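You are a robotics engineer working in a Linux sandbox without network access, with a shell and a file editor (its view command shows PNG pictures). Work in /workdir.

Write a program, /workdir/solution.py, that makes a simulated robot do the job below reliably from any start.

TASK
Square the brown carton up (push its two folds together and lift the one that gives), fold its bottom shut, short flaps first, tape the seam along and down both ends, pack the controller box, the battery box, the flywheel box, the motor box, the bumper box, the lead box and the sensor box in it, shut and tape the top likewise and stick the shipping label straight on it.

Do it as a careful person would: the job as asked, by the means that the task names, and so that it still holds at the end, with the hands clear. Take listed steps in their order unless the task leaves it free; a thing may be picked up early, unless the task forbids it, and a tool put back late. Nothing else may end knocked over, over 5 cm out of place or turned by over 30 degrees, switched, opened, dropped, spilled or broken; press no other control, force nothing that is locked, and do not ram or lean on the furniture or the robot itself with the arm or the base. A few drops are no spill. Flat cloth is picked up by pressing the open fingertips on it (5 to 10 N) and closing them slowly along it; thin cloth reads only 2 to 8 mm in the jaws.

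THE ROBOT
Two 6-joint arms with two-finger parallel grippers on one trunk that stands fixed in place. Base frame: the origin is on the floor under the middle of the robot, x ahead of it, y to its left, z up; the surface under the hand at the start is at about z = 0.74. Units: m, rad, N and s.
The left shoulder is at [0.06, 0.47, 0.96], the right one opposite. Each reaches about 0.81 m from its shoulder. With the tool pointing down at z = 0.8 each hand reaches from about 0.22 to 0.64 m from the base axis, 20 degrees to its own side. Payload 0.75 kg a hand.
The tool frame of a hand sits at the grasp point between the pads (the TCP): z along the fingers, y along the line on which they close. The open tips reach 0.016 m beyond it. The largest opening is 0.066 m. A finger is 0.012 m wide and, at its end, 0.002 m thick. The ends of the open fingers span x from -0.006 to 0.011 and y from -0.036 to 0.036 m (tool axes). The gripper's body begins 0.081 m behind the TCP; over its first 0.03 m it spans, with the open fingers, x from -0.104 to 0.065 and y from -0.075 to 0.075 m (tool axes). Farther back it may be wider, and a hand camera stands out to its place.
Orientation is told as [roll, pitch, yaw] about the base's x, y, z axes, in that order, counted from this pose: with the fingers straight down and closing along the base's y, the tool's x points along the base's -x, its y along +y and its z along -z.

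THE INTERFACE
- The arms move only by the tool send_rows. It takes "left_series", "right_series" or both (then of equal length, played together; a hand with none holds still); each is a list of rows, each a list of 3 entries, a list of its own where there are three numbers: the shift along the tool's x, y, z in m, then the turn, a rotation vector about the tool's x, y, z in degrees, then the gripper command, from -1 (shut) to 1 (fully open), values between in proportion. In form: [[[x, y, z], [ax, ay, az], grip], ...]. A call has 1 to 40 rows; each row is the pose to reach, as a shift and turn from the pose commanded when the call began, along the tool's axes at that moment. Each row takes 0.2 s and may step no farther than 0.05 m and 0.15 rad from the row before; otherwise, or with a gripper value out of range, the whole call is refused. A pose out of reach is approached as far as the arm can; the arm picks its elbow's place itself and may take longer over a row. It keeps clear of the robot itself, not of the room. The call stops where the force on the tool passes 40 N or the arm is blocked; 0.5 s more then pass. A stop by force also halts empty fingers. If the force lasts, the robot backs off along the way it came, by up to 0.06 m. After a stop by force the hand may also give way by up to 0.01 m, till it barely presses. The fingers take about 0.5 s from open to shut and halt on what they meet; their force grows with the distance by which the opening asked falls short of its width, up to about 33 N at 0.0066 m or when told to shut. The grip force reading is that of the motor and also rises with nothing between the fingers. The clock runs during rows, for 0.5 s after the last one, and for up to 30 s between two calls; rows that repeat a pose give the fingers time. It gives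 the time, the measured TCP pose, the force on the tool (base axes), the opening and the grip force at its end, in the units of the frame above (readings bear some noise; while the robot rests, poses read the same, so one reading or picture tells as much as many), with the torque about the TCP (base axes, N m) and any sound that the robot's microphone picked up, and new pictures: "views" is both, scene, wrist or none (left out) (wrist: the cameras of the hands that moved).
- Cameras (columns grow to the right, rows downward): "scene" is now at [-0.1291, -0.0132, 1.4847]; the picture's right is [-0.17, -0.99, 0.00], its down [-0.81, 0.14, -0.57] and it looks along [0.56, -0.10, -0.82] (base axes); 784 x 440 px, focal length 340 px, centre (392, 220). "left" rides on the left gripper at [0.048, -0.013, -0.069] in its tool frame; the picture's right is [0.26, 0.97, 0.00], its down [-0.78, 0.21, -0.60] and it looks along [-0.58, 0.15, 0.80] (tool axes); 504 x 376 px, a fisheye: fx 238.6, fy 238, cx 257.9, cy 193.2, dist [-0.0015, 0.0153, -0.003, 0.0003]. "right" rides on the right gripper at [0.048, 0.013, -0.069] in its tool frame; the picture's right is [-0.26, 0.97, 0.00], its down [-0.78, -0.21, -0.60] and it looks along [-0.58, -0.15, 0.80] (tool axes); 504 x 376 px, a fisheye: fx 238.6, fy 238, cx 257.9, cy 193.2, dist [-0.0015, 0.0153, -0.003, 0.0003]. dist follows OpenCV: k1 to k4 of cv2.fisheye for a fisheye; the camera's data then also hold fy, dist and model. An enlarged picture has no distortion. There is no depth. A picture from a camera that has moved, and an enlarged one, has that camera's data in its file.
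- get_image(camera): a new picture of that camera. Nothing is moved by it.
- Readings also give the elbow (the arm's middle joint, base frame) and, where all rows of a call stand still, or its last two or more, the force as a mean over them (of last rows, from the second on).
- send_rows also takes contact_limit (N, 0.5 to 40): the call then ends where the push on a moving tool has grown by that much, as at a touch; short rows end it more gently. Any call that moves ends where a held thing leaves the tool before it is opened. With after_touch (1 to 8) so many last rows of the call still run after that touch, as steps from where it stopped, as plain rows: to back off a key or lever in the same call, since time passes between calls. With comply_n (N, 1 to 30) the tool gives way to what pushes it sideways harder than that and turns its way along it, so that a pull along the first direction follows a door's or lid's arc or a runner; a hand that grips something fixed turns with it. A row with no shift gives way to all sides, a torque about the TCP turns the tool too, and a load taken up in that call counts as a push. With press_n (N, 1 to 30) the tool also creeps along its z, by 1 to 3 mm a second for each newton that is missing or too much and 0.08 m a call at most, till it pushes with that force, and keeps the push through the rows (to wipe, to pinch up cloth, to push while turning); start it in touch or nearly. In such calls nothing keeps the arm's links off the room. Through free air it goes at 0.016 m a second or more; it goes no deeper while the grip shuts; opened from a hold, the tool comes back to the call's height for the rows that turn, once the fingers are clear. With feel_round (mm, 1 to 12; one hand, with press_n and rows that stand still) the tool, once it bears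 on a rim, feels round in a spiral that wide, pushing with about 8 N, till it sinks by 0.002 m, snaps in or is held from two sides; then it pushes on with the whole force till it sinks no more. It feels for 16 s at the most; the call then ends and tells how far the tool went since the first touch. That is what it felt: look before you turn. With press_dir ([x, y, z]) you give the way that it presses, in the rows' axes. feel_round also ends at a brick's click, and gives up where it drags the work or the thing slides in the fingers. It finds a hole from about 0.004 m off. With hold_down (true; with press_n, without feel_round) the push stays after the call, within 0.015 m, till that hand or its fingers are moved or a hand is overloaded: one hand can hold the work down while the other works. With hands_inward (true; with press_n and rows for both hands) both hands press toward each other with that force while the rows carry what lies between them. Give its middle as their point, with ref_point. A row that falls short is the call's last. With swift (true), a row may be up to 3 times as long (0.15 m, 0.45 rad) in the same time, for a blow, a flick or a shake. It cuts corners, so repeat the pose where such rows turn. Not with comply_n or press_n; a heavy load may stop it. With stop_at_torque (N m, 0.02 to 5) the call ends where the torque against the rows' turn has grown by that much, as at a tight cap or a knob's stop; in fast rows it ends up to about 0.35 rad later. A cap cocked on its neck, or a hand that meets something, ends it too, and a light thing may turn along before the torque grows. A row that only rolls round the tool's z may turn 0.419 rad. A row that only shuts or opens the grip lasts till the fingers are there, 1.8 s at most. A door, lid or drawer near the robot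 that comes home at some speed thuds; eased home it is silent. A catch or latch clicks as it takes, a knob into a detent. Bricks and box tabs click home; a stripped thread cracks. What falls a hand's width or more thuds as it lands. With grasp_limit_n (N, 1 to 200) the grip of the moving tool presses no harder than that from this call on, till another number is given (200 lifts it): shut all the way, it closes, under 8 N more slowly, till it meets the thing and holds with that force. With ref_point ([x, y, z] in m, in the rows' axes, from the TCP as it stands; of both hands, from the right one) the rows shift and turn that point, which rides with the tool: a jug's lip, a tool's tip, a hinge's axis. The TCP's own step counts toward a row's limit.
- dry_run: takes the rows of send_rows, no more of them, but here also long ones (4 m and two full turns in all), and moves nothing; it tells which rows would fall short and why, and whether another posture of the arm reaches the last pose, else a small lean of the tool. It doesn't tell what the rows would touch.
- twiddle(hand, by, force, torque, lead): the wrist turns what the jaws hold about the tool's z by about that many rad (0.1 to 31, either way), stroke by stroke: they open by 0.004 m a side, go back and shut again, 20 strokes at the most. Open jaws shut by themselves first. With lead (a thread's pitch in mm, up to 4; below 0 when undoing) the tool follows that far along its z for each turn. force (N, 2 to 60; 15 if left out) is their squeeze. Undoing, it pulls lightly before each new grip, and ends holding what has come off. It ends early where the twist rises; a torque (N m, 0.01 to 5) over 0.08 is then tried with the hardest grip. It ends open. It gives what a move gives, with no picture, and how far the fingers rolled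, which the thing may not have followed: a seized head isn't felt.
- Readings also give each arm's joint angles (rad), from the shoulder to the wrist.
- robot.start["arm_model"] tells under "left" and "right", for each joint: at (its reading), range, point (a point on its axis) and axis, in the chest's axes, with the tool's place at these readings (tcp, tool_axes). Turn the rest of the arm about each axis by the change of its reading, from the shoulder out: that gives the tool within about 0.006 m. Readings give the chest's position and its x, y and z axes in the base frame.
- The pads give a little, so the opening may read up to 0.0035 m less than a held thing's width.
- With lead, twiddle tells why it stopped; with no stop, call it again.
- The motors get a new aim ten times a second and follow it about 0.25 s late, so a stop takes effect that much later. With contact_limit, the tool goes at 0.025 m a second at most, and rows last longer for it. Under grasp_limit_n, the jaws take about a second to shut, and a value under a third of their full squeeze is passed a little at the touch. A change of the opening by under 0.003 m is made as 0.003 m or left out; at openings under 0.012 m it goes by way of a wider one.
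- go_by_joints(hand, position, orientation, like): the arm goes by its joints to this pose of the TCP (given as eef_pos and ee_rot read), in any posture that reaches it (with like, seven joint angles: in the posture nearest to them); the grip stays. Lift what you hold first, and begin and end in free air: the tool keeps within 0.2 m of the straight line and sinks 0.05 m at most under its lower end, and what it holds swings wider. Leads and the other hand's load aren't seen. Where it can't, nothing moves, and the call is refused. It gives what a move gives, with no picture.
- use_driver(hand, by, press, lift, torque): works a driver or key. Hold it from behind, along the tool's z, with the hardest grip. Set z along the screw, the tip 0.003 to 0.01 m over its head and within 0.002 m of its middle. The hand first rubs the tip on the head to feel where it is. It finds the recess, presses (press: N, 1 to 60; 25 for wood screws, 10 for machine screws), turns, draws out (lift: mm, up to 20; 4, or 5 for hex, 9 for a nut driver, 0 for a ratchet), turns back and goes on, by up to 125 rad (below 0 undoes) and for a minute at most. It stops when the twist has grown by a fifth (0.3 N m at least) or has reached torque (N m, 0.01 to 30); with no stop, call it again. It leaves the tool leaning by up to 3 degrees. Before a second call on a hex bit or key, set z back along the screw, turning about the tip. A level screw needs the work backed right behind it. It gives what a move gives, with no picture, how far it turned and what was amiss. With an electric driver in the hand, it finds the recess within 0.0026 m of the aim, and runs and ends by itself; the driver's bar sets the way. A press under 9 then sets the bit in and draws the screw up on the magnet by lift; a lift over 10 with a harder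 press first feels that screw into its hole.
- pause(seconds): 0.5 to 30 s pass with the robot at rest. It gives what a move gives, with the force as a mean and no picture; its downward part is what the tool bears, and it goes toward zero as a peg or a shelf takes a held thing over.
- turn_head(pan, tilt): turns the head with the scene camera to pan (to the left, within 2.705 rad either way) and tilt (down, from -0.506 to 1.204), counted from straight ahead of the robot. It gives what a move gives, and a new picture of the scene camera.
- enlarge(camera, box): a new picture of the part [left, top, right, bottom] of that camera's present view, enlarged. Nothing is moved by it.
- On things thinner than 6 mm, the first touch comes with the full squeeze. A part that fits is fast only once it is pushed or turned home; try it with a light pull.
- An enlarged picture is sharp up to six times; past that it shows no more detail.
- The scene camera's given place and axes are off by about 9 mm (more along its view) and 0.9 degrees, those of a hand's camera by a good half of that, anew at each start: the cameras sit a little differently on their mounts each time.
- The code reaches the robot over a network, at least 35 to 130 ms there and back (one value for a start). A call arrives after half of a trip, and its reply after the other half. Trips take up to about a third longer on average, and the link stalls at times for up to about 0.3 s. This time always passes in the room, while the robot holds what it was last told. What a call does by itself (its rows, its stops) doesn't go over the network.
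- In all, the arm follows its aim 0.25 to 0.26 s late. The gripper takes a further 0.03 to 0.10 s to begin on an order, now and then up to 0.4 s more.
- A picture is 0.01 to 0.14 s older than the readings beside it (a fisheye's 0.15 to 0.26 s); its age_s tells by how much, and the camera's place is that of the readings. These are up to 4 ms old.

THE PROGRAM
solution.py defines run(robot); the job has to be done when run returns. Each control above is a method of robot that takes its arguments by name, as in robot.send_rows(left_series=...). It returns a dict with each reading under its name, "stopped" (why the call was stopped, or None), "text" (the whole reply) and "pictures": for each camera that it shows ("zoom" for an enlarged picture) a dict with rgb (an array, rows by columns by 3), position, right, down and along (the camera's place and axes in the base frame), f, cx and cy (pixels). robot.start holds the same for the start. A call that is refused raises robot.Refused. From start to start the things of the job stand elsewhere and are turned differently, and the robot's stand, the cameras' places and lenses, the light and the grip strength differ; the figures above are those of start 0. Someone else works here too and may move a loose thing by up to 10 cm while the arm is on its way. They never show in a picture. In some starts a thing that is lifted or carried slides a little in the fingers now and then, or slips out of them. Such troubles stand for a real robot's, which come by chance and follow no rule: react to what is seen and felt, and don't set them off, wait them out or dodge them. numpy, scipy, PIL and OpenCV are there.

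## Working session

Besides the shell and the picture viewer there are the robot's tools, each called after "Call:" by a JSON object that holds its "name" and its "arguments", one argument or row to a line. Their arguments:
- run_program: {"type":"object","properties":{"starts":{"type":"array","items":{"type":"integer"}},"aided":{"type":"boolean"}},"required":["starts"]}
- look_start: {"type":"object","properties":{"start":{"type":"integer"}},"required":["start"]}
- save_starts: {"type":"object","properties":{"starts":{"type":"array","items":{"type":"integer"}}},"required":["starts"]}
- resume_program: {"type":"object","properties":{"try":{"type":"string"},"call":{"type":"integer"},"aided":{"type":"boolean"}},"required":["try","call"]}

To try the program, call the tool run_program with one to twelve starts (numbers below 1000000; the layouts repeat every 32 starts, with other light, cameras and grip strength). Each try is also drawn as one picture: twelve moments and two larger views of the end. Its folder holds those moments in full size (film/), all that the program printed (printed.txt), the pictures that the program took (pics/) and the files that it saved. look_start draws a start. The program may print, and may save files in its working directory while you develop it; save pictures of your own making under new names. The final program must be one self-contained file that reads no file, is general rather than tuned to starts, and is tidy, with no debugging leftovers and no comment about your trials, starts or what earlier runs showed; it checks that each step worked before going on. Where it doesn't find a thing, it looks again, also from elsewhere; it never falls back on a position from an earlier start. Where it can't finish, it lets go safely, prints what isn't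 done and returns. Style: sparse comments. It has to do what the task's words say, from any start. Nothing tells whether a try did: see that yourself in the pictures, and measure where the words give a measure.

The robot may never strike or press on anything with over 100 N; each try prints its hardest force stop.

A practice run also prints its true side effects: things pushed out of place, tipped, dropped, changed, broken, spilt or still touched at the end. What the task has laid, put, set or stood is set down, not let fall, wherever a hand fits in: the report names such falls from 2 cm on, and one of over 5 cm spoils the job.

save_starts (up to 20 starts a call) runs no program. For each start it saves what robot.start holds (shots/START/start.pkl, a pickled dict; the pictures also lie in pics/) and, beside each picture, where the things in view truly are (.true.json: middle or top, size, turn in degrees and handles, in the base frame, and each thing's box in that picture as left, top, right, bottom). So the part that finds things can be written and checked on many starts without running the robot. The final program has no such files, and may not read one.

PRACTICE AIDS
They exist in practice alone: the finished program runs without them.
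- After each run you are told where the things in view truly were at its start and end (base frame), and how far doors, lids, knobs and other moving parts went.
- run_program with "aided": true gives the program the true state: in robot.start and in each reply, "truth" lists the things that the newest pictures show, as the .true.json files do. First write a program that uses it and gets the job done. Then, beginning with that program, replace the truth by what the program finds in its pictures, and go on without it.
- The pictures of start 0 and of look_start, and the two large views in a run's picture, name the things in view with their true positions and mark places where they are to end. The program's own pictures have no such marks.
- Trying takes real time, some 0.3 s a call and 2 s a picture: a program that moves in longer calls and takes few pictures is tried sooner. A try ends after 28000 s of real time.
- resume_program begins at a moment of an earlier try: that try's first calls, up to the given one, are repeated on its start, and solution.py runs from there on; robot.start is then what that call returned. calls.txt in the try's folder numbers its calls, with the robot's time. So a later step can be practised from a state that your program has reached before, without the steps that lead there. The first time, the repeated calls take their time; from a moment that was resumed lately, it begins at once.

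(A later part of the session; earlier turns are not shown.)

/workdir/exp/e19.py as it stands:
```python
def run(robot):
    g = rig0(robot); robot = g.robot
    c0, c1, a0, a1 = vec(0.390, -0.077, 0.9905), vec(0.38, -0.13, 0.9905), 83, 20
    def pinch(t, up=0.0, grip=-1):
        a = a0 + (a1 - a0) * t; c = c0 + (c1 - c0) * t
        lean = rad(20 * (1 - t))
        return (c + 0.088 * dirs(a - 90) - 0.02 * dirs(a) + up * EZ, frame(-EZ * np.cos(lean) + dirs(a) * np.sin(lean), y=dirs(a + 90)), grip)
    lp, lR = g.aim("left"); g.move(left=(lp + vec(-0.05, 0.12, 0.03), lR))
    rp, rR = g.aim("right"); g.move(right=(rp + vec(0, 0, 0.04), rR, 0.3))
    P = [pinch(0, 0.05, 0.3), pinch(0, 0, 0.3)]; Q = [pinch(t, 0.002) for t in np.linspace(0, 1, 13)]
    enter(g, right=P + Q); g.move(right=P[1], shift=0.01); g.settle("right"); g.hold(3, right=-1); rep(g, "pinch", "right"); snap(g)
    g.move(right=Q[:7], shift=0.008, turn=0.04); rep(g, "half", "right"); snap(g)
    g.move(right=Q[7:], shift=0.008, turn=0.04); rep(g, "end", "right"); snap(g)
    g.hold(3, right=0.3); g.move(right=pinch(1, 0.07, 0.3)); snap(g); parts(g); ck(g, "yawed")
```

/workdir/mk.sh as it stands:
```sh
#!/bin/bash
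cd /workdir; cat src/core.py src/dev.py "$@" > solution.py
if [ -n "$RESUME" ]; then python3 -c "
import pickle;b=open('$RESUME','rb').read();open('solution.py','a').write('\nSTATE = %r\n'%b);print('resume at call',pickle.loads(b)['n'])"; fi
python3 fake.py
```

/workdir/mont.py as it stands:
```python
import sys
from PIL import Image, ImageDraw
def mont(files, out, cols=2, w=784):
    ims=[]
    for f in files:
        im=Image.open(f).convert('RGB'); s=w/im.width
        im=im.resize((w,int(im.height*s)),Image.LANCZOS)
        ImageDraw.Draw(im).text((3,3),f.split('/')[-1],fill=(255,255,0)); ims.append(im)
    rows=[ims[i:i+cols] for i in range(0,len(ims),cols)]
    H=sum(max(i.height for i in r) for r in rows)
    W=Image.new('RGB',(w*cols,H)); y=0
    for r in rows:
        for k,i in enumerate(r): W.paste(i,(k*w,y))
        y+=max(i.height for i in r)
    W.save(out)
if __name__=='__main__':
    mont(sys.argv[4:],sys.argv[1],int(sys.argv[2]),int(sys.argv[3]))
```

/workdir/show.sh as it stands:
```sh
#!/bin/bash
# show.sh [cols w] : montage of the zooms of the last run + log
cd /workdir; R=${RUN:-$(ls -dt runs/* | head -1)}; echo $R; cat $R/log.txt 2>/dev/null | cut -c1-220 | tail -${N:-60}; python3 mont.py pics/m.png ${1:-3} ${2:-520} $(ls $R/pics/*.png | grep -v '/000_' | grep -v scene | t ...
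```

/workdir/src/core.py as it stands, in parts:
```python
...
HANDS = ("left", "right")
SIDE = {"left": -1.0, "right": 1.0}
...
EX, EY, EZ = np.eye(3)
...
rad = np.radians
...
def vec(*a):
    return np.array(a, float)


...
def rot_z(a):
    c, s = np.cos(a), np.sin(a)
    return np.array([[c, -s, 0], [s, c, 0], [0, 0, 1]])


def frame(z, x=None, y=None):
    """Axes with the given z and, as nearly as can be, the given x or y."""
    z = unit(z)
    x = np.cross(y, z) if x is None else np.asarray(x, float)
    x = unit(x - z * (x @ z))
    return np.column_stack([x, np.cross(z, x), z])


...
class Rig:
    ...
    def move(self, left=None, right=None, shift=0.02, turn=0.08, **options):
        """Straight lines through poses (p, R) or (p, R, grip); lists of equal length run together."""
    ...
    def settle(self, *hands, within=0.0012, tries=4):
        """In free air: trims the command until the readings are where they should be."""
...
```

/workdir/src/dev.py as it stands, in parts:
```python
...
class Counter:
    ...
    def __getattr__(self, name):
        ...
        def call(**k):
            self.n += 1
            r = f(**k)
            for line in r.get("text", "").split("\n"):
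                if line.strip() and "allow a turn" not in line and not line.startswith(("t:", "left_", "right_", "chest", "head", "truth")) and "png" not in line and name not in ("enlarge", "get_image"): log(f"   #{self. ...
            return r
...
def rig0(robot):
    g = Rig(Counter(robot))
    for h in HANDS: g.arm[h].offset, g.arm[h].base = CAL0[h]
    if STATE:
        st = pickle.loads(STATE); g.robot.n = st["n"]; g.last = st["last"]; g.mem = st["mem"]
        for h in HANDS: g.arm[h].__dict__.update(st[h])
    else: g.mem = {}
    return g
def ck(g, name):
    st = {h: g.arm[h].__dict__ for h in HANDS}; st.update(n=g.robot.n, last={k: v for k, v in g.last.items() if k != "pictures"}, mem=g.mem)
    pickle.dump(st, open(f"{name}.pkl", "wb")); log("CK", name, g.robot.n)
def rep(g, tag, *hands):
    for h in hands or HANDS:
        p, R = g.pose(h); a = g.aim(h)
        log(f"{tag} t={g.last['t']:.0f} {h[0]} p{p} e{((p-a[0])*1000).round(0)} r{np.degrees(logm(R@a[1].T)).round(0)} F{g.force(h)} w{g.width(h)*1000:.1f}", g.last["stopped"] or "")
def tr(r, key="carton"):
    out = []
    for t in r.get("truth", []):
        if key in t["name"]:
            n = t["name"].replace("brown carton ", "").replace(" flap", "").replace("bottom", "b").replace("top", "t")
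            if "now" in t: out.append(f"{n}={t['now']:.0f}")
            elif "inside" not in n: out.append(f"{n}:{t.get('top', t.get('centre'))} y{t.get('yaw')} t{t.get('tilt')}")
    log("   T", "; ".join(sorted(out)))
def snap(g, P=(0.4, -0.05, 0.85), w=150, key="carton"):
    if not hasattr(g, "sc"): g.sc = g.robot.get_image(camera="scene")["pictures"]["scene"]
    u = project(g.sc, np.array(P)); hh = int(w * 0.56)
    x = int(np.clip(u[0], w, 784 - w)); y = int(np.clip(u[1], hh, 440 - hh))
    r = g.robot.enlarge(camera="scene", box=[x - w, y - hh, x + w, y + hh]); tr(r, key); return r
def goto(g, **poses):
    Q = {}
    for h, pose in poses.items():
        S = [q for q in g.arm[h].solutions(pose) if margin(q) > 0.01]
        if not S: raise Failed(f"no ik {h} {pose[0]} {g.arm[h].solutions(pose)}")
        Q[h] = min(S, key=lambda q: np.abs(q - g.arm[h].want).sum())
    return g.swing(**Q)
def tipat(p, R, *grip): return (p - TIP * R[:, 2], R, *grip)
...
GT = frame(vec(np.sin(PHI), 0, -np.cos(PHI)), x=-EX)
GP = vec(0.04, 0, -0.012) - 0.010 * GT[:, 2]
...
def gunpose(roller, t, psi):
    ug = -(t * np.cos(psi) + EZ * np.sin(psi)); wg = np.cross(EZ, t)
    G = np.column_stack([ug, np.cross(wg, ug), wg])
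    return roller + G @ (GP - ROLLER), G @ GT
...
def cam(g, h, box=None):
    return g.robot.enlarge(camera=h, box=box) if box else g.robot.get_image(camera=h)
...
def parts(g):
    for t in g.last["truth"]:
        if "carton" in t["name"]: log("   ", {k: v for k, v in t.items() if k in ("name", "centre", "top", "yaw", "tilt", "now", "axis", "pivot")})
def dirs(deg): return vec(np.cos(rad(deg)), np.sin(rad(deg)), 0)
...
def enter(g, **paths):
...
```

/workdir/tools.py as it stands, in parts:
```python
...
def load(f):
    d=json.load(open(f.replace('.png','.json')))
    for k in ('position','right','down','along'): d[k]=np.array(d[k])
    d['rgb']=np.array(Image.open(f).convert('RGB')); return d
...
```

View /workdir/pics/m.png

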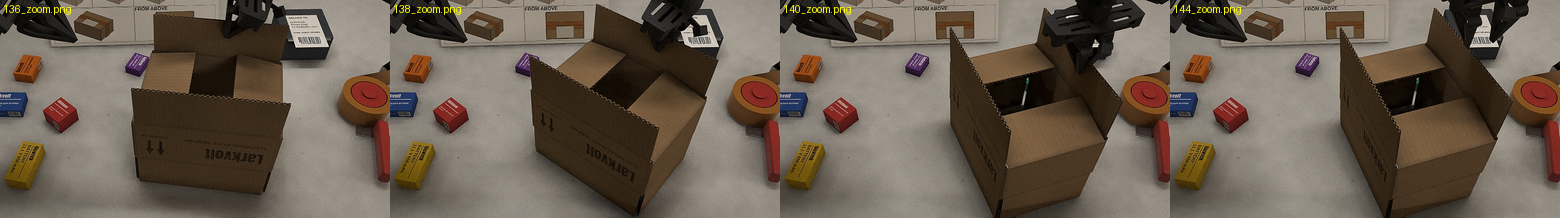

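```bash
cd /workdir
cat exp/e11.py; cat an4.py; ls pics | head -50
```

```text
def run(robot):
    g = rig0(robot)
    g.last = g.robot.turn_head(pan=-0.3, tilt=0.85)
    G = rot_z(rad(-13)); o = vec(0.367, -0.428, 0.769)
    R = G @ GT; p = o + G @ GP
    L = frame(vec(0.1, -0.45, -1), x=vec(0.1, 1, 0))
    goto(g, right=(p + 0.12 * EZ, R)); g.swing(left=plan(g, "left", [(vec(0.4, 0.05, z), L) for z in (0.85, 0.8, 0.75)])[1][0])
    g.move(right=(p + 0.04 * EZ, R)); g.settle("right")
    g.move(right=(p, R), shift=0.01); g.settle("right")
    g.hold(3, right=-1)
    g.move(right=(p + 0.2 * EZ, R), shift=0.02)
    ck(g, "gun")
    def trial(A, ang, psi, depth, dwell):
        t = vec(np.cos(rad(ang)), np.sin(rad(ang)), 0); psi = rad(psi)
        path = [gunpose(A + 0.06 * EZ, t, psi), gunpose(A - depth * EZ, t, psi)] + [gunpose(A + d * t - depth * EZ, t, psi) for d in (0.02, 0.04)] + [gunpose(A + 0.05 * t + 0.05 * EZ, t, psi)]
        m, Q = plan(g, "right", path); log(m)
        g.swing(right=Q[0]); g.move(right=gunpose(A + 0.015 * EZ, t, psi)); g.settle("right")
        g.move(right=path[1], shift=0.004); g.hold(dwell, right=-1); rep(g, "press", "right"); heard(g)
        g.move(right=path[3], shift=0.004); rep(g, "drag", "right"); heard(g)
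        g.move(right=path[4], shift=0.006); rep(g, "up", "right"); heard(g)
        cam(g, "left", [120, 190, 315, 336]); snap(g, A, 70, "tape")
    g.move(left=(vec(0.4, 0.05, 0.755), L), shift=0.01)
    trial(vec(0.42, -0.2, 0.766), 165, 60, 0.03, 10)
    trial(vec(0.44, -0.25, 0.766), 165, 30, 0.02, 10)
    trial(vec(0.40, -0.25, 0.766), 165, 100, 0.02, 10)
    trial(vec(0.45, -0.38, 0.752), 165, 75, 0.02, 10)
exec(open('src/core.py').read()); exec(open('src/dev.py').read())
def track(h, poses):
    best=(-9,None)
    A=Arm(h,np.zeros(6))
    for q in A.solutions(poses[0]):
        Q=[q]
        for p in poses[1:]:
            q=A.solve(p,Q[-1])
            if q is None: return -9,None
            Q.append(q)
        Q=np.array(Q)
        m=min(margin(q) for q in Q); m=min(m,np.abs(Q[:,4]).min()-0.15, Q[:,2].min()-0.45)
        if m>best[0]: best=(m,Q)
    return best
def stroke(c,t,top,ps0=75,ps1=45,ps2=65):
    P=[]
    e=0.134
    for z in np.linspace(-0.05,0.012,4): P.append(gunpose(c-e*t+(top+z)*EZ,t,rad(ps0)))
    for s in np.linspace(-e,e,14): P.append(gunpose(c+s*t+(top+0.012)*EZ,t,rad(np.interp(s,[-e,e],[ps0,ps1]))))
    for z in np.linspace(0,-0.05,4): P.append(gunpose(c+e*t+(top+z)*EZ,t,rad(ps1)))
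    for a in np.linspace(ps1,ps2,5): P.append(gunpose(c+e*t+(top-0.05)*EZ,t,rad(a)))
    return P
if __name__=="__main__":
  for top in (0.845,0.93):
    print('top',top)
    for x in (0.32,0.38,0.44):
      for y in (0.0,-0.08,-0.16,-0.24,-0.32):
        print(x,y,' '.join(f"{a}:{track('right',stroke(vec(x,y,0),vec(np.cos(rad(a)),np.sin(rad(a)),0),top))[0]:5.2f}" for a in range(90,241,15)))
  print(track('right',stroke(vec(.38,-.16,0),vec(np.cos(rad(135)),np.sin(rad(135)),0),.845))[1][::2])
  print(track('right',stroke(vec(.38,-.16,0),vec(np.cos(rad(180)),np.sin(rad(180)),0),.845))[1][::2])
all0.png
all1.png
m.png
m2.png
```

```bash
cd /workdir; cat > exp/e20.py <<'E'
def run(robot):
    g = rig0(robot); robot = g.robot
    t = dirs(200); w = dirs(-70); c = vec(0.3755, -0.132, 0.927)
    def hand(h, th, r=0.062, out=0.0):
        o = SIDE[h] * w; th_ = rad(th)
        e = EZ * np.cos(th_) - o * np.sin(th_); n = o * np.cos(th_) + EZ * np.sin(th_)
        lean = rad(np.interp(th, [0, 90], [60, 48] if h == "left" else [50, 35]))
        return tipat(c + 0.0865 * o + r * e + (0.005 + out) * n + t * (0.05 if h == "left" else 0), frame(-EZ * np.cos(lean) - o * np.sin(lean), x=-o), 1 if h == "left" else 0.3)
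    def both(L, **k): return {h: [hand(h, t, **k) for t in L] for h in HANDS}
    def hold(up, s=0.06):
        o = dirs(150); lean = rad(50)
        return tipat(c + s * t + (0.004 + up) * EZ, frame(-EZ * np.cos(lean) - o * np.sin(lean), x=-o), 1)
    g.hold(left=1)
    enter(g, **{h: [hand(h, 0, r=0.14, out=0.04)] + [hand(h, t) for t in range(0, 100, 10)] + ([hold(0)] if h == "left" else []) for h in HANDS})
    g.move(**both([0], out=0.025)); g.settle(*HANDS); snap(g)
    g.move(**both(range(0, 61, 10)), shift=0.008); rep(g, "60"); snap(g)
    g.move(**both([70, 80, 90, 100]), shift=0.008); rep(g, "100"); snap(g)
    g.move(left=[hand("left", 85), hold(0.008)], shift=0.008); snap(g)
    g.move(left=hold(-0.008), shift=0.004); rep(g, "hold"); snap(g)
    g.move(right=[hand("right", 80), hand("right", 45, r=0.12, out=0.03)]); rep(g, "off"); snap(g)
    G = rot_z(rad(-13)); o = vec(0.367, -0.428, 0.769)
    R = G @ GT; p = o + G @ GP
    g.hold(right=1); goto(g, right=(p + 0.2 * EZ, R))
    g.move(right=(p + 0.04 * EZ, R)); g.settle("right")
    g.move(right=(p, R), shift=0.01); g.settle("right")
    g.hold(3, right=-1)
    g.move(right=(p + 0.27 * EZ, R), shift=0.02); rep(g, "gun"); snap(g); ck(g, "gun")
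    A = c - 0.124 * t
    enter(g, right=[gunpose(A - 0.04 * t + 0.05 * EZ, t, rad(75)), gunpose(A - 0.012 * t - 0.04 * EZ, t, rad(75)), gunpose(c + 0.02 * EZ, t, rad(60)), gunpose(c + 0.136 * t - 0.04 * EZ, t, rad(45))])
    g.settle("right"); rep(g, "ready"); snap(g, w=200, key="tape"); cam(g, "left"); cam(g, "right"); ck(g, "ready")
E
RESUME=runs/028_start0/yawed.pkl ./mk.sh exp/e20.py; grep plan /tmp/fake/log.txt
```

```text
resume at call 116
Traceback (most recent call last):
  File "/workdir/fake.py", line 31, in <module>
    try: S['run'](r); print('fake ok',r.n,'calls',round(r.now['t']),'s')
         ~~~~~~~~^^^
  File "<string>", line 423, in run
  File "<string>", line 407, in enter
Failed: no path left -0.8429721431048276

plan left -0.84 (array([ 1.069,  0.018,  0.99 , -3.897, -0.86 , -1.235]), array([ 1.331,  0.777,  1.837, -1.885, -0.103,  1.222]))
```

```bash
cd /workdir; sed -i 's/, x=-o)/, x=o)/g' exp/e20.py; RESUME=runs/028_start0/yawed.pkl ./mk.sh exp/e20.py; grep plan /tmp/fake/log.txt
```

```text
resume at call 116
Traceback (most recent call last):
  File "/workdir/fake.py", line 31, in <module>
    try: S['run'](r); print('fake ok',r.n,'calls',round(r.now['t']),'s')
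         ~~~~~~~~^^^
  File "<string>", line 438, in run
  File "<string>", line 407, in enter
Failed: no path right -9

plan left 0.44 (array([ 1.069,  0.018,  0.99 , -0.755,  0.135, -1.235]), array([1.331, 0.777, 1.837, 1.257, 0.892, 1.222]))
plan right 0.54 (array([ 0.135,  0.22 ,  1.47 ,  0.685,  1.155, -1.881]), array([ 0.491,  0.293,  1.7  ,  0.892,  1.661, -1.662]))
plan right -9 None
```

```bash
cd /workdir; cat tools.py | head -60; ls runs/00[2-9]_start0/pics | head -100 | tr '\n' ' '; grep -l "gun" shots/*/pics/000_scene.true.json | head -3; python3 - <<'E'
import json,glob
for f in sorted(glob.glob('/workdir/shots/*/pics/000_scene.true.json'))[:16]:
    d=json.load(open(f)); d=d if isinstance(d,list) else d['things']
    for t in d:
        if 'tape' in t['name']: print(f.split('/')[3],t); break
E
```

```text
exec(open('/workdir/src/base0.py').read())
from PIL import Image
def load(f):
    d=json.load(open(f.replace('.png','.json')))
    for k in ('position','right','down','along'): d[k]=np.array(d[k])
    d['rgb']=np.array(Image.open(f).convert('RGB')); return d
def ortho(pic,z,x0,x1,y0,y1,s):
    xs=np.arange(x1,x0,-s); ys=np.arange(y1,y0,-s)
    X,Y=np.meshgrid(xs,ys,indexing='ij'); uv=project(pic,np.stack([X,Y,X*0+z],-1)).astype(np.float32)
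    im=cv2.remap(pic['rgb'],uv[...,0]-.5,uv[...,1]-.5,cv2.INTER_CUBIC)
    for x in np.arange(np.ceil(x0*50)/50,x1,0.02):
        r=int(round((x1-x)/s)); im[r:r+1,::6]=(0,255,255); cv2.putText(im,f'{x:.2f}',(0,r),0,0.35,(0,255,255))
    for y in np.arange(np.ceil(y0*50)/50,y1,0.02):
        c=int(round((y1-y)/s)); im[::6,c:c+1]=(0,255,255); cv2.putText(im,f'{y:.2f}'[1:] if y<0 else f'{y:.2f}',(c,10),0,0.3,(0,255,255))
    return im
runs/002_start0/pics: 000_left.json 000_left.png 000_right.json 000_right.png 000_scene.json 000_scene.png 001_zoom.json 001_zoom.png 002_zoom.json 002_zoom.png 003_zoom.json 003_zoom.png 004_zoom.json 004_zoom.png 005_zoom.json 005_zoom.png 006_zoom.json 006_zoom.png 007_zoom.json 007_zoom.png 008_zoom.json 008_zoom.png 009_scene.json 009_scene.png  runs/003_start0/pics: 000_left.json 000_left.png 000_right.json 000_right.png 000_scene.json 000_scene.png 002_scene.json 002_scene.png 003_zoom.json 003_zoom.png 004_zoom.json 004_zoom.png 005_right.json 005_right.png 006_zoom.json 006_zoom.png 007_right.json 007_right.png 008_zoom.json 008_zoom.png 009_right.json 009_right.png 010_zoom.json 010_zoom.png 011_right.json 011_right.png 013_zoom.json 013_zoom.png 014_right.json 014_right.png 015_zoom.json 015_zoom.png 016_right.json 016_right.png 017_zoom.json 017_zoom.png 018_right.json 018_right.png 020_zoom.json 020_zoom.png 021_left.json 021_left.png 022_zoom.json 022_zoom.png  runs/004_start0/pics: 000_left.json 000_left.png 000_right.json 000_right.png 000_scene.json 000_scene.png 003_zoom.json 003_zoom.png 006_zoom.json 006_zoom.png 008_zoom.json 008_zoom.png 011_zoom.json 011_zoom.png 013_zoom.json 013_zoom.png 016_zoom.json 016_zoom.png 018_zoom.json 018_zoom.png 021_zoom.json 021_zoom.png 023_zoom.json 023_zoom.png  runs/005_start0/pics: 000_left.json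 
```

```bash
cd /workdir; python3 - <<'E'
s=open('exp/e20.py').read()
s=s.replace("gunpose(A - 0.04 * t + 0.05 * EZ, t, rad(75)), gunpose(A - 0.012 * t - 0.04 * EZ, t, rad(75))","gunpose(A - 0.035 * t + 0.03 * EZ, t, rad(60)), gunpose(A - 0.012 * t - 0.04 * EZ, t, rad(70))")
s=s.replace('snap(g, w=200, key="tape"); cam(g, "left"); cam(g, "right");','snap(g, w=200, key="tape"); snap(g, A + 0.1 * EZ, w=70, key="tape"); cam(g, "left"); cam(g, "right");')
s=s.replace('ck(g, "gun")','ck(g, "gun")').replace("    g.move(right=(p, R), shift=0.01); g.settle(\"right\")\n","    snap(g, o + G @ vec(0.15, 0, 0), w=50, key='tape')\n    g.move(right=(p, R), shift=0.01); g.settle(\"right\")\n")
open('exp/e20.py','w').write(s)
E
RESUME=runs/028_start0/yawed.pkl ./mk.sh exp/e20.py; grep plan /tmp/fake/log.txt
```

```text
resume at call 116
fake ok 27 calls 280 s
plan left 0.44 (array([ 1.069,  0.018,  0.99 , -0.755,  0.135, -1.235]), array([1.331, 0.777, 1.837, 1.257, 0.892, 1.222]))
plan right 0.54 (array([ 0.135,  0.22 ,  1.47 ,  0.685,  1.155, -1.881]), array([ 0.491,  0.293,  1.7  ,  0.892,  1.661, -1.662]))
plan right 0.43 (array([ 0.451, -0.89 ,  1.189,  0.978,  0.551,  0.954]), array([0.915, 0.432, 2.671, 1.154, 1.258, 1.348]))
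```

Call:
{"name": "resume_program", "arguments": {
  "try": "028_start0",
  "call": 116,
  "aided": true
}}

```text
start 0: the program ran to its end; ended at 284 s after 44 calls; force stops 1, the hardest at 40 N; side effects: sp gun is still touched; picture: runs/029_start0/film.png
truly, at the start (base frame, m): controller box middle [0.504, 0.351, 0.752], turned -90.0 degrees; brown carton inside top [0.357, -0.026, 0.828], turned -94.0 degrees; battery box middle [0.346, 0.275, 0.756], turned 169.0 degrees; flywheel box middle [0.573, -0.086, 0.75], turned 89.0 degrees; motor box middle [0.469, 0.225, 0.759], turned -131.0 degrees; bumper box middle [0.613, 0.326, 0.754], turned -10.0 degrees; lead box middle [0.589, -0.2, 0.753], turned 131.0 degrees; sensor box middle [0.63, 0.07, 0.751], turned 156.0 degrees; shipping label middle [0.682, -0.331, 0.815], turned -88.0 degrees; brown carton front bottom flap middle [0.308, -0.022, 0.742], turned to 0.0 degrees (shut 90.0, open 0.0); brown carton back bottom flap middle [0.295, -0.191, 0.752], turned to 0.0 degrees (shut 90.0, open 0.0); brown carton left bottom flap middle [0.315, 0.013, 0.749], turned to 0.0 degrees (shut 90.0, open 0.0); brown carton back wall middle [0.388, -0.199, 0.752], turned to 178.0 degrees (shut 90.0, open 0.0); brown carton left wall middle [0.404, 0.006, 0.749], turned to 2.0 degrees (shut 90.0, open 0.0); brown carton left top flap middle [0.494, -0.001, 0.749], turned to 0.0 degrees (shut 90.0, open 0.0); brown carton front top flap middle [0.495, -0.037, 0.742], turned to 0.0 degrees (shut 90.0, open 0.0)
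truly, at the end (base frame, m): brown carton middle [0.628, -0.18, 0.909], turned 140.0 degrees; controller box middle [0.504, 0.351, 0.752], turned -90.0 degrees; brown carton inside top [0.561, -0.236, 0.952], turned 140.0 degrees; battery box middle [0.346, 0.275, 0.756], turned 169.0 degrees; flywheel box middle [0.576, -0.086, 0.75], turned 84.0 degrees; motor box middle [0.469, 0.225, 0.759], turned -131.0 degrees; bumper box middle [0.613, 0.326, 0.754], turned -10.0 degrees; sensor box middle [0.63, 0.07, 0.751], turned 156.0 degrees; shipping label middle [0.682, -0.331, 0.815], turned -88.0 degrees; red tape gun middle [0.512, -0.089, 1.095], turned 22.0 degrees; brown carton front bottom flap middle [0.601, -0.16, 0.997], turned to 4.2 degrees (shut 90.0, open 0.0); brown carton right bottom flap middle [0.499, -0.185, 0.932], turned to 78.8 degrees (shut 90.0, open 0.0); brown carton right wall middle [0.483, -0.172, 0.866], turned to 88.4 degrees (shut 90.0, open 0.0); brown carton back bottom flap middle [0.491, -0.286, 0.997], turned to 4.3 degrees (shut 90.0, open 0.0); brown carton left bottom flap middle [0.614, -0.279, 0.989], turned to 78.9 degrees (shut 90.0, open 0.0); brown carton back wall middle [0.514, -0.31, 0.909], turned to 91.6 degrees (shut 90.0, open 0.0)
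truly, parts that move: brown carton front bottom flap turns from 90 (shut) to 0 (open) degrees: 0 at the start, -1.4 to 15.2 on the way, 4.2 at the end; brown carton back bottom flap turns from 90 (shut) to 0 (open) degrees: 0 at the start, -1.5 to 15.5 on the way, 4.3 at the end; brown carton left bottom flap turns from 90 (shut) to 0 (open) degrees: 0 at the start, 0 to 80.7 on the way, 78.9 at the end; brown carton back wall turns from 90 (shut) to 0 (open) degrees: 178 at the start, 88.7 to 178 on the way, 91.6 at the end; brown carton left wall turns from 90 (shut) to 0 (open) degrees: 2 at the start, 2 to 89.9 on the way, 89.9 at the end; brown carton left top flap turns from 90 (shut) to 0 (open) degrees: 0 at the start, 0 to 0 on the way, 0 at the end; brown carton front top flap turns from 90 (shut) to 0 (open) degrees: 0 at the start, -1.6 to 1.2 on the way, 1.2 at the end; brown carton right bottom flap turns from 90 (shut) to 0 (open) degrees: 79.3 at the start, 78.8 to 80.7 on the way, 78.8 at the end
```

```bash
cd /workdir; M=12 ./show.sh 4 480
```

```text
runs/029_start0
plan left 0.44 (array([ 1.069,  0.018,  0.99 , -0.755,  0.135, -1.235]), array([1.331, 0.777, 1.837, 1.257, 0.892, 1.222]))
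plan right 0.54 (array([ 0.135,  0.22 ,  1.47 ,  0.685,  1.155, -1.881]), array([ 0.491,  0.293,  1.7  ,  0.892,  1.661, -1.662]))
   T back b=-0; back wall=92; brown carton:[0.349, -0.049, 0.876] y-160.0 t90; front b=-1; left b=79; left wall=88; right b=79; right wall=88
   #126 send_rows: stops so far: 1, the hardest at 40 N
   #126 send_rows: stopped in row 16 (left hand): the force on the tool passed its limit at 40 N (the readings are from after the stop); the commanded pose is now the measured one
60 t=242 l p[ 0.311 -0.094  0.993] e[0. 0. 0.] r[0. 0. 0.] F[-2.3  3.6  3.5] w66.0 stopped in row 16 (left hand): the force on the tool passed its limit at 40 N (the readings are from after the stop); the commanded pose 
60 t=242 r p[ 0.435 -0.243  0.982] e[0. 0. 0.] r[0. 0. 0.] F[ 3.3 -5.4  1. ] w42.3 stopped in row 16 (left hand): the force on the tool passed its limit at 40 N (the readings are from after the stop); the commanded pose 
   T back b=12; back wall=90; brown carton:[0.35, -0.075, 0.887] y-159.0 t94; front b=14; left b=80; left wall=90; right b=80; right wall=90
   #128 send_rows: stops so far: 2, the hardest at 40 N
   #128 send_rows: stopped in row 10 (right hand): the arm was blocked (hand on something outside); the commanded pose is now the measured one
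100 t=244 l p[ 0.315 -0.1    0.994] e[0. 0. 0.] r[0. 0. 0.] F[-3.1  2.9  2.1] w65.8 stopped in row 10 (right hand): the arm was blocked (hand on something outside); the commanded pose is now the measured one
100 t=244 r p[ 0.443 -0.246  0.978] e[0. 0. 0.] r[0. 0. 0.] F[ 2.1 -5.4  1.2] w42.3 stopped in row 10 (right hand): the arm was blocked (hand on something outside); the commanded pose is now the measured one
   T back b=11; back wall=90; brown carton:[0.339, -0.088, 0.882] y-154.0 t92; front b=14; left b=80; left wall=90; right b=80; right wall=90
   #130 send_rows: stops so far: 2, the hardest at 40 N
   T back b=15; back wall=90; brown carton:[0.291, -0.159, 0.876] y-124.0 t90; front b=15; left b=80; left wall=90; right b=81
   #132 send_rows: stops so far: 2, the hardest at 40 N
hold t=250 l p[ 0.282 -0.157  0.954] e[-27. -10.  21.] r[-2. -0. -2.] F[-13.9   8.    6.4] w66.0 
hold t=250 r p[ 0.451 -0.256  0.979] e[  8. -10.   1.] r[-0. -1. -1.] F[12.3 -9.5  0.4] w40.6 
   T back b=16; back wall=90; brown carton:[0.289, -0.162, 0.876] y-123.0 t90; front b=15; front t=-2; left b=81; right b=81
   #134 send_rows: stops so far: 3, the hardest at 40 N
   #134 send_rows: stopped in row 5 (right hand): the arm was blocked (hand on something outside); the commanded pose is now the measured one
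off t=251 l p[ 0.275 -0.158  0.953] e[-33. -12.  20.] r[-2.  0. -2.] F[-2.8  4.7 -1.2] w66.0 stopped in row 5 (right hand): the arm was blocked (hand on something outside); the commanded pose is now the measured one
off t=251 r p[ 0.454 -0.251  0.979] e[0. 0. 0.] r[0. 0. 0.] F[ 2.7 -0.4  4.4] w41.9 stopped in row 5 (right hand): the arm was blocked (hand on something outside); the commanded pose is now the measured one
   T back b=14; back wall=90; brown carton:[0.29, -0.157, 0.876] y-122.0 t90; front b=6; left b=80; right b=80; right wall=90
   #136 send_rows: stops so far: 3, the hardest at 40 N
   #137 send_rows: stops so far: 3, the hardest at 40 N
   #138 send_rows: stops so far: 3, the hardest at 40 N
   #139 send_rows: stops so far: 3, the hardest at 40 N
   #140 send_rows: stops so far: 3, the hardest at 40 N
   #141 send_rows: stops so far: 3, the hardest at 40 N
   #142 send_rows: stops so far: 3, the hardest at 40 N
   T red tape gun:[0.462, -0.432, 0.769] y-13.0 t0
   #144 send_rows: stops so far: 3, the hardest at 40 N
   #145 send_rows: stops so far: 3, the hardest at 40 N
   #146 send_rows: stops so far: 3, the hardest at 40 N
   #147 send_rows: stops so far: 3, the hardest at 40 N
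   #148 send_rows: stops so far: 3, the hardest at 40 N
   #149 send_rows: stops so far: 3, the hardest at 40 N
   #150 send_rows: stops so far: 3, the hardest at 40 N
gun t=273 l p[ 0.279 -0.158  0.955] e[-30. -11.  22.] r[-2.  0. -2.] F[-0.5  0.9  0. ] w66.0 
gun t=273 r p[ 0.396 -0.423  1.024] e[ -5.  12. -11.] r[2. 2. 3.] F[ 1.2  0.2 -5.9] w21.6 
   T back b=4; back t=3; back wall=92; brown carton:[0.629, -0.184, 0.911] y137.0 t89; right b=79; right wall=88
CK gun 151
plan right 0.43 (array([ 0.451, -0.89 ,  1.189,  0.978,  0.551,  0.954]), array([0.915, 0.432, 2.671, 1.154, 1.258, 1.348]))
   #152 send_rows: stops so far: 3, the hardest at 40 N
   #153 send_rows: stops so far: 3, the hardest at 40 N
   #154 send_rows: stops so far: 3, the hardest at 40 N
   #155 send_rows: stops so far: 3, the hardest at 40 N
   #156 send_rows: stops so far: 3, the hardest at 40 N
ready t=284 l p[ 0.28  -0.157  0.955] e[-29. -11.  22.] r[-2.  0. -2.] F[-0.2  0.  -0.4] w66.0 
ready t=284 r p[ 0.463 -0.096  1.143] e[ 0.  0. -1.] r[ 0. -0.  0.] F[ 4.   1.4 -1.1] w21.6 
   T red tape gun:[0.512, -0.088, 1.095] y22.0 t91
   T red tape gun:[0.512, -0.088, 1.095] y22.0 t91
CK ready 160
```

View /workdir/pics/m.png

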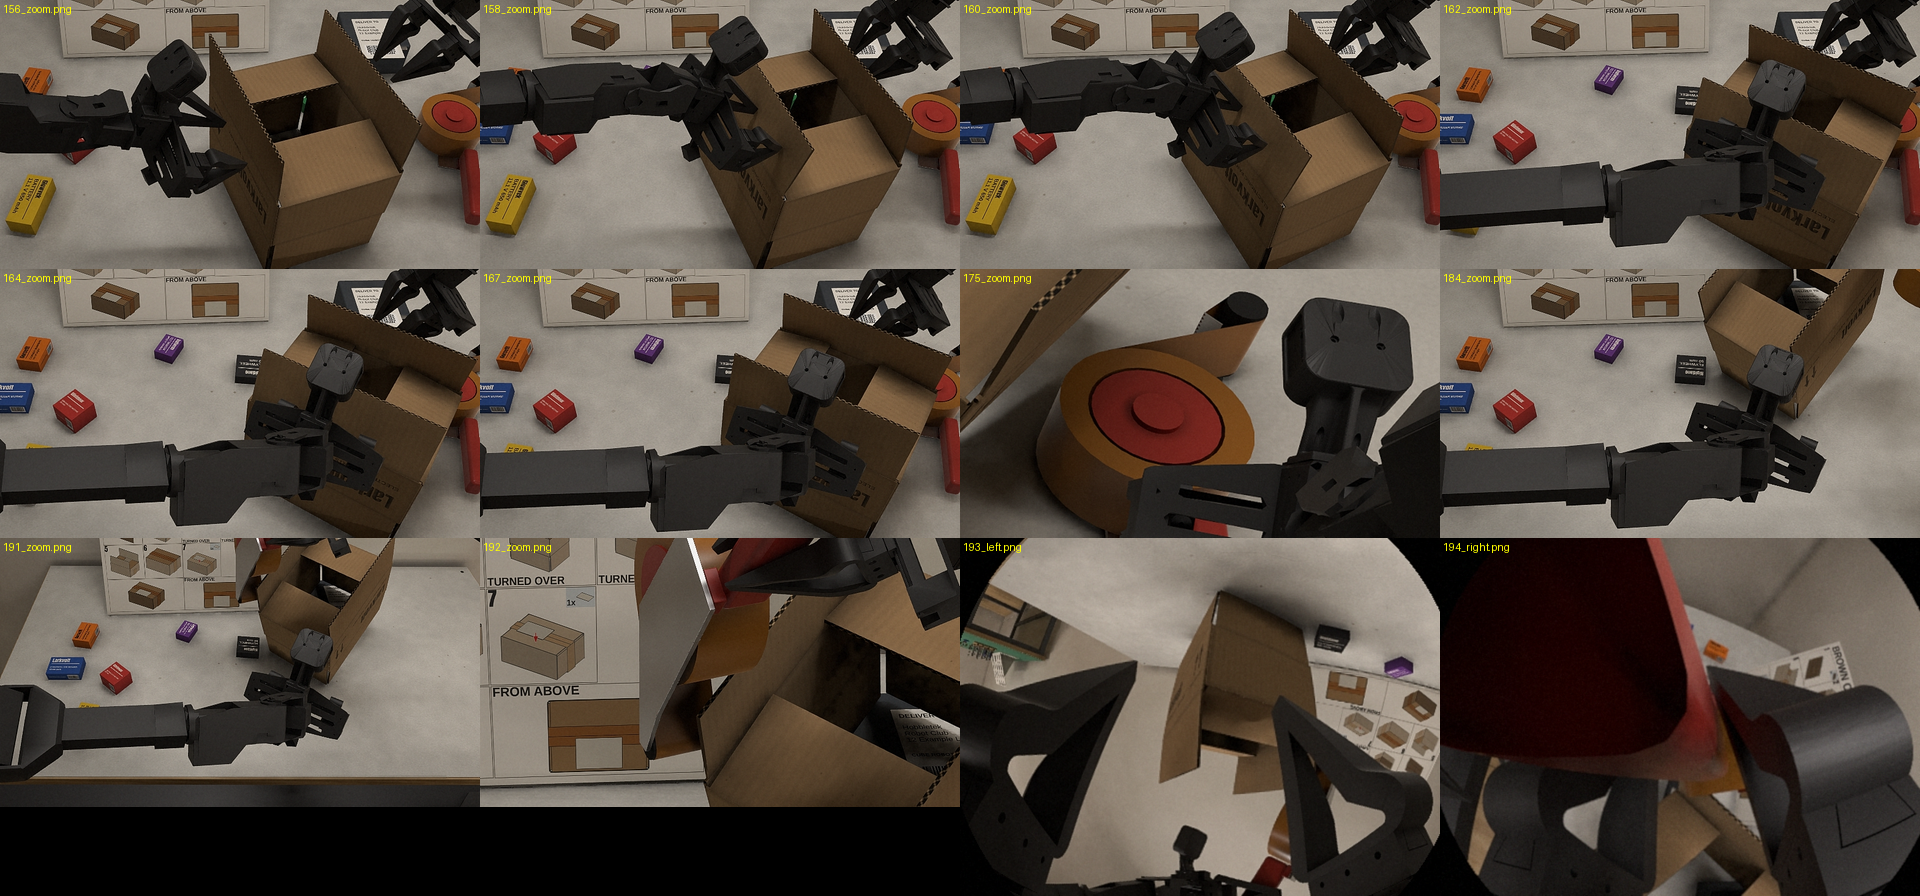

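```bash
cd /workdir
sed -i 's/and "allow a turn" not in line and/and "allow a turn" not in line and "stops so far" not in line and/' src/dev.py
cat > exp/e21.py <<'E'
def run(robot):
    g = rig0(robot); robot = g.robot
    u = dirs(-97.5); c = vec(0.390, -0.078, 0.923)
    def hand(h, th, r=0.062, out=0.0):
        o = SIDE[h] * u; th_ = rad(th)
        e = EZ * np.cos(th_) - o * np.sin(th_); n = o * np.cos(th_) + EZ * np.sin(th_)
        lean = rad(np.interp(th, [0, 60, 90, 135], [50, 35, 25, 15]))
        return tipat(c + 0.120 * o + r * e + (0.005 + out) * n, frame(-EZ * np.cos(lean) - o * np.sin(lean), x=-o), -1)
    def both(L, **k): return {h: [hand(h, t, **k) for t in L] for h in HANDS}
    g.move(**both([60]))
    for top, wait in ((148, 0), (148, 10), (148, 30), (148, 60)):
        g.move(**both(list(range(70, 141, 10)) + [top]), shift=0.008); rep(g, "top"); snap(g)
        for _ in range(wait // 10): g.last = robot.pause(seconds=10)
        tr(g.last)
        g.move(**both(range(140, 50, -10)), shift=0.008); snap(g)
        g.last = robot.pause(seconds=10); tr(g.last)
    g.move(**both([30], r=0.12, out=0.03)); ck(g, "short")
E
RESUME=runs/027_start0/short.pkl ./mk.sh exp/e21.py
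```

```text
resume at call 100
fake ok 10 calls 233 s
```

Call:
{"name": "resume_program", "arguments": {
  "try": "027_start0",
  "call": 100,
  "aided": true
}}

```text
start 0: the program ran to its end; ended at 381 s after 33 calls; force stops 0; side effects: none; picture: runs/030_start0/film.png
truly, at the start (base frame, m): controller box middle [0.504, 0.351, 0.752], turned -90.0 degrees; brown carton inside top [0.357, -0.026, 0.828], turned -94.0 degrees; battery box middle [0.346, 0.275, 0.756], turned 169.0 degrees; flywheel box middle [0.573, -0.086, 0.75], turned 89.0 degrees; motor box middle [0.469, 0.225, 0.759], turned -131.0 degrees; bumper box middle [0.613, 0.326, 0.754], turned -10.0 degrees; lead box middle [0.589, -0.2, 0.753], turned 131.0 degrees; sensor box middle [0.63, 0.07, 0.751], turned 156.0 degrees; shipping label middle [0.682, -0.331, 0.815], turned -88.0 degrees; brown carton front bottom flap middle [0.308, -0.022, 0.742], turned to 0.0 degrees (shut 90.0, open 0.0); brown carton back bottom flap middle [0.295, -0.191, 0.752], turned to 0.0 degrees (shut 90.0, open 0.0); brown carton left bottom flap middle [0.315, 0.013, 0.749], turned to 0.0 degrees (shut 90.0, open 0.0); brown carton back wall middle [0.388, -0.199, 0.752], turned to 178.0 degrees (shut 90.0, open 0.0); brown carton left wall middle [0.404, 0.006, 0.749], turned to 2.0 degrees (shut 90.0, open 0.0); brown carton left top flap middle [0.494, -0.001, 0.749], turned to 0.0 degrees (shut 90.0, open 0.0); brown carton front top flap middle [0.495, -0.037, 0.742], turned to 0.0 degrees (shut 90.0, open 0.0)
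truly, at the end (base frame, m): brown carton middle [0.305, -0.063, 0.876], turned -97.0 degrees; controller box middle [0.504, 0.351, 0.752], turned -90.0 degrees; brown carton inside top [0.391, -0.074, 0.921], turned -97.0 degrees; battery box middle [0.346, 0.275, 0.756], turned 169.0 degrees; motor box middle [0.469, 0.225, 0.759], turned -131.0 degrees; bumper box middle [0.613, 0.326, 0.754], turned -10.0 degrees; lead box middle [0.589, -0.2, 0.753], turned 131.0 degrees; sensor box middle [0.63, 0.07, 0.751], turned 156.0 degrees; shipping label middle [0.682, -0.331, 0.815], turned -88.0 degrees; brown carton left bottom flap middle [0.399, 0.001, 0.926], turned to 86.6 degrees (shut 90.0, open 0.0); brown carton right bottom flap middle [0.383, -0.155, 0.926], turned to 86.7 degrees (shut 90.0, open 0.0); brown carton front bottom flap middle [0.304, -0.063, 0.97], turned to -1.2 degrees (shut 90.0, open 0.0); brown carton back bottom flap middle [0.478, -0.091, 0.97], turned to -1.3 degrees (shut 90.0, open 0.0); brown carton right wall middle [0.376, -0.198, 0.876], turned to 87.7 degrees (shut 90.0, open 0.0); brown carton left wall middle [0.406, 0.044, 0.876], turned to 87.7 degrees (shut 90.0, open 0.0); brown carton back wall middle [0.477, -0.091, 0.876], turned to 92.3 degrees (shut 90.0, open 0.0)
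truly, parts that move: brown carton front bottom flap turns from 90 (shut) to 0 (open) degrees: 0 at the start, -1.4 to 0 on the way, -1.2 at the end; brown carton back bottom flap turns from 90 (shut) to 0 (open) degrees: 0 at the start, -1.5 to 0 on the way, -1.3 at the end; brown carton left bottom flap turns from 90 (shut) to 0 (open) degrees: 0 at the start, 0 to 142.5 on the way, 86.6 at the end; brown carton back wall turns from 90 (shut) to 0 (open) degrees: 178 at the start, 92.3 to 178 on the way, 92.3 at the end; brown carton left wall turns from 90 (shut) to 0 (open) degrees: 2 at the start, 2 to 87.7 on the way, 87.7 at the end; brown carton left top flap turns from 90 (shut) to 0 (open) degrees: 0 at the start, -0.1 to 0 on the way, -0.1 at the end; brown carton front top flap turns from 90 (shut) to 0 (open) degrees: 0 at the start, 0 to 0 on the way, 0 at the end; brown carton right bottom flap turns from 90 (shut) to 0 (open) degrees: 79.3 at the start, 79.3 to 142.3 on the way, 86.7 at the end
```

```bash
cd /workdir; M=12 ./show.sh 4 480
```

```text
runs/030_start0
top t=202 l p[0.402 0.006 0.893] e[ 0. -3.  5.] r[-0. -1. -0.] F[ 4.7 -6.7  1. ] w0.0 
top t=202 r p[ 0.382 -0.16   0.896] e[3. 5. 7.] r[ 1. -1.  0.] F[1.1 3.5 2.6] w0.0 
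   T back wall=92; brown carton:[0.304, -0.064, 0.876] y-97.0 t90; left b=142; left t=-0; left wall=88; right b=139; right t=0; right wall=88
   T back wall=92; brown carton:[0.304, -0.064, 0.876] y-97.0 t90; left b=142; left t=-0; left wall=88; right b=139; right t=0; right wall=88
   T back b=-2; back wall=92; brown carton:[0.304, -0.064, 0.876] y-97.0 t90; front b=-1; left b=82; left wall=88; right b=81; right wall=88
   T back b=-2; back wall=92; brown carton:[0.304, -0.064, 0.876] y-97.0 t90; front b=-1; left b=82; left wall=88; right b=81; right wall=88
top t=222 l p[0.402 0.006 0.893] e[ 1. -2.  4.] r[-0. -0. -0.] F[ 3.9 -6.4  1.3] w0.0 
top t=222 r p[ 0.38  -0.16   0.893] e[1. 4. 5.] r[ 1. -1. -0.] F[2.4 3.8 1.3] w0.0 
   T back wall=92; brown carton:[0.304, -0.064, 0.876] y-97.0 t90; left b=142; left t=-0; left wall=88; right b=141; right t=0; right wall=88
   T back wall=92; brown carton:[0.304, -0.064, 0.876] y-97.0 t90; left b=142; left t=-0; left wall=88; right b=142; right t=0; right wall=88
   T back b=-1; back wall=92; brown carton:[0.304, -0.064, 0.876] y-97.0 t90; front b=-1; left b=87; left wall=88; right b=86; right wall=88
   T back b=-1; back wall=92; brown carton:[0.304, -0.064, 0.876] y-97.0 t90; front b=-1; left b=87; left wall=88; right b=86; right wall=88
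top t=251 l p[0.402 0.006 0.893] e[ 1. -2.  4.] r[-0. -1. -0.] F[ 4.  -5.8  1.2] w0.0 
top t=251 r p[ 0.381 -0.159  0.895] e[3. 5. 6.] r[ 1. -1. -0.] F[2.5 3.2 2.4] w0.0 
   T back wall=92; brown carton:[0.305, -0.063, 0.876] y-97.0 t90; left b=142; left t=-0; left wall=88; right b=140; right t=0; right wall=88
   T back wall=92; brown carton:[0.305, -0.063, 0.876] y-97.0 t90; left b=139; left t=-0; left wall=88; right b=141; right t=0; right wall=88
   T back b=-1; back wall=92; brown carton:[0.305, -0.063, 0.876] y-97.0 t90; front b=-1; left b=87; left wall=88; right b=86; right wall=88
   T back b=-1; back wall=92; brown carton:[0.305, -0.063, 0.876] y-97.0 t90; front b=-1; left b=87; left wall=88; right b=86; right wall=88
top t=302 l p[0.402 0.006 0.892] e[ 1. -2.  4.] r[-0. -1. -0.] F[ 3.5 -7.6  0.8] w0.0 
top t=302 r p[ 0.381 -0.16   0.894] e[2. 4. 6.] r[ 1. -1. -0.] F[1.9 2.4 1.8] w0.0 
   T back wall=92; brown carton:[0.305, -0.063, 0.876] y-97.0 t90; left b=142; left t=-0; left wall=88; right b=141; right t=0; right wall=88
   T back wall=92; brown carton:[0.305, -0.063, 0.876] y-97.0 t90; left b=136; left t=-0; left wall=88; right b=142; right t=0; right wall=88
   T back b=-1; back wall=92; brown carton:[0.305, -0.063, 0.876] y-97.0 t90; front b=-1; left b=87; left wall=88; right b=87; right wall=88
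   T back b=-1; back wall=92; brown carton:[0.305, -0.063, 0.876] y-97.0 t90; front b=-1; left b=87; left wall=88; right b=87; right wall=88
CK short 133
```

```bash
cd /workdir
python3 - <<'E'
a=open('exp/e19.py').read().replace("def run(robot):\n    g = rig0(robot); robot = g.robot","def yaw(g):\n    robot = g.robot").replace('; snap(g)','').replace(' parts(g);','')
b=open('exp/e20.py').read().replace("robot = g.robot\n","robot = g.robot; yaw(g)\n").replace('rep(g, "60"); snap(g)','rep(g, "60"); snap(g)\n    if g.last["stopped"]: return')
open('exp/e22.py','w').write(a+b)
E
RESUME=runs/030_start0/short.pkl ./mk.sh exp/e22.py
```

```text
resume at call 133
fake ok 38 calls 464 s
```

Call:
{"name": "resume_program", "arguments": {
  "try": "030_start0",
  "call": 133,
  "aided": true
}}

```text
start 0: the program ran to its end; ended at 468 s after 54 calls; force stops 0; side effects: sp carton back bottom is still touched; sp carton front bottom is still touched; sp gun is still touched; picture: runs/031_start0/film.png
truly, at the start (base frame, m): controller box middle [0.504, 0.351, 0.752], turned -90.0 degrees; brown carton inside top [0.357, -0.026, 0.828], turned -94.0 degrees; battery box middle [0.346, 0.275, 0.756], turned 169.0 degrees; flywheel box middle [0.573, -0.086, 0.75], turned 89.0 degrees; motor box middle [0.469, 0.225, 0.759], turned -131.0 degrees; bumper box middle [0.613, 0.326, 0.754], turned -10.0 degrees; lead box middle [0.589, -0.2, 0.753], turned 131.0 degrees; sensor box middle [0.63, 0.07, 0.751], turned 156.0 degrees; shipping label middle [0.682, -0.331, 0.815], turned -88.0 degrees; brown carton front bottom flap middle [0.308, -0.022, 0.742], turned to 0.0 degrees (shut 90.0, open 0.0); brown carton back bottom flap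 middle [0.295, -0.191, 0.752], turned to 0.0 degrees (shut 90.0, open 0.0); brown carton left bottom flap middle [0.315, 0.013, 0.749], turned to 0.0 degrees (shut 90.0, open 0.0); brown carton back wall middle [0.388, -0.199, 0.752], turned to 178.0 degrees (shut 90.0, open 0.0); brown carton left wall middle [0.404, 0.006, 0.749], turned to 2.0 degrees (shut 90.0, open 0.0); brown carton left top flap middle [0.494, -0.001, 0.749], turned to 0.0 degrees (shut 90.0, open 0.0); brown carton front top flap middle [0.495, -0.037, 0.742], turned to 0.0 degrees (shut 90.0, open 0.0)
truly, at the end (base frame, m): brown carton middle [0.35, -0.047, 0.876], turned -160.0 degrees; controller box middle [0.504, 0.351, 0.752], turned -90.0 degrees; brown carton inside top [0.38, -0.129, 0.921], turned -160.0 degrees; battery box middle [0.346, 0.275, 0.756], turned 169.0 degrees; flywheel box middle [0.576, -0.086, 0.75], turned 84.0 degrees; motor box middle [0.469, 0.225, 0.759], turned -131.0 degrees; bumper box middle [0.613, 0.326, 0.754], turned -10.0 degrees; lead box middle [0.589, -0.2, 0.753], turned 131.0 degrees; sensor box middle [0.63, 0.07, 0.751], turned 156.0 degrees; shipping label middle [0.682, -0.331, 0.815], turned -88.0 degrees; brown carton right bottom flap middle [0.304, -0.156, 0.923], turned to 90.0 degrees (shut 90.0, open 0.0); brown carton front bottom flap middle [0.365, -0.088, 0.927], turned to 90.3 degrees (shut 90.0, open 0.0); brown carton right wall middle [0.264, -0.17, 0.876], turned to 89.0 degrees (shut 90.0, open 0.0); brown carton back bottom flap middle [0.392, -0.171, 0.927], turned to 90.3 degrees (shut 90.0, open 0.0); red tape gun middle [0.508, -0.087, 1.096], turned 21.0 degrees; brown carton back wall middle [0.406, -0.211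, 0.876], turned to 91.0 degrees (shut 90.0, open 0.0)
truly, parts that move: brown carton front bottom flap turns from 90 (shut) to 0 (open) degrees: 0 at the start, -1.4 to 90.3 on the way, 90.3 at the end; brown carton back bottom flap turns from 90 (shut) to 0 (open) degrees: 0 at the start, -1.5 to 90.3 on the way, 90.3 at the end; brown carton left bottom flap turns from 90 (shut) to 0 (open) degrees: 0 at the start, 0 to 142.5 on the way, 90 at the end; brown carton back wall turns from 90 (shut) to 0 (open) degrees: 178 at the start, 91 to 178 on the way, 91 at the end; brown carton left wall turns from 90 (shut) to 0 (open) degrees: 2 at the start, 2 to 89 on the way, 89 at the end; brown carton left top flap turns from 90 (shut) to 0 (open) degrees: 0 at the start, -0.1 to 0 on the way, -0.1 at the end; brown carton front top flap turns from 90 (shut) to 0 (open) degrees: 0 at the start, 0 to 0 on the way, 0 at the end; brown carton right bottom flap turns from 90 (shut) to 0 (open) degrees: 79.3 at the start, 79.3 to 142.3 on the way, 90 at the end
```

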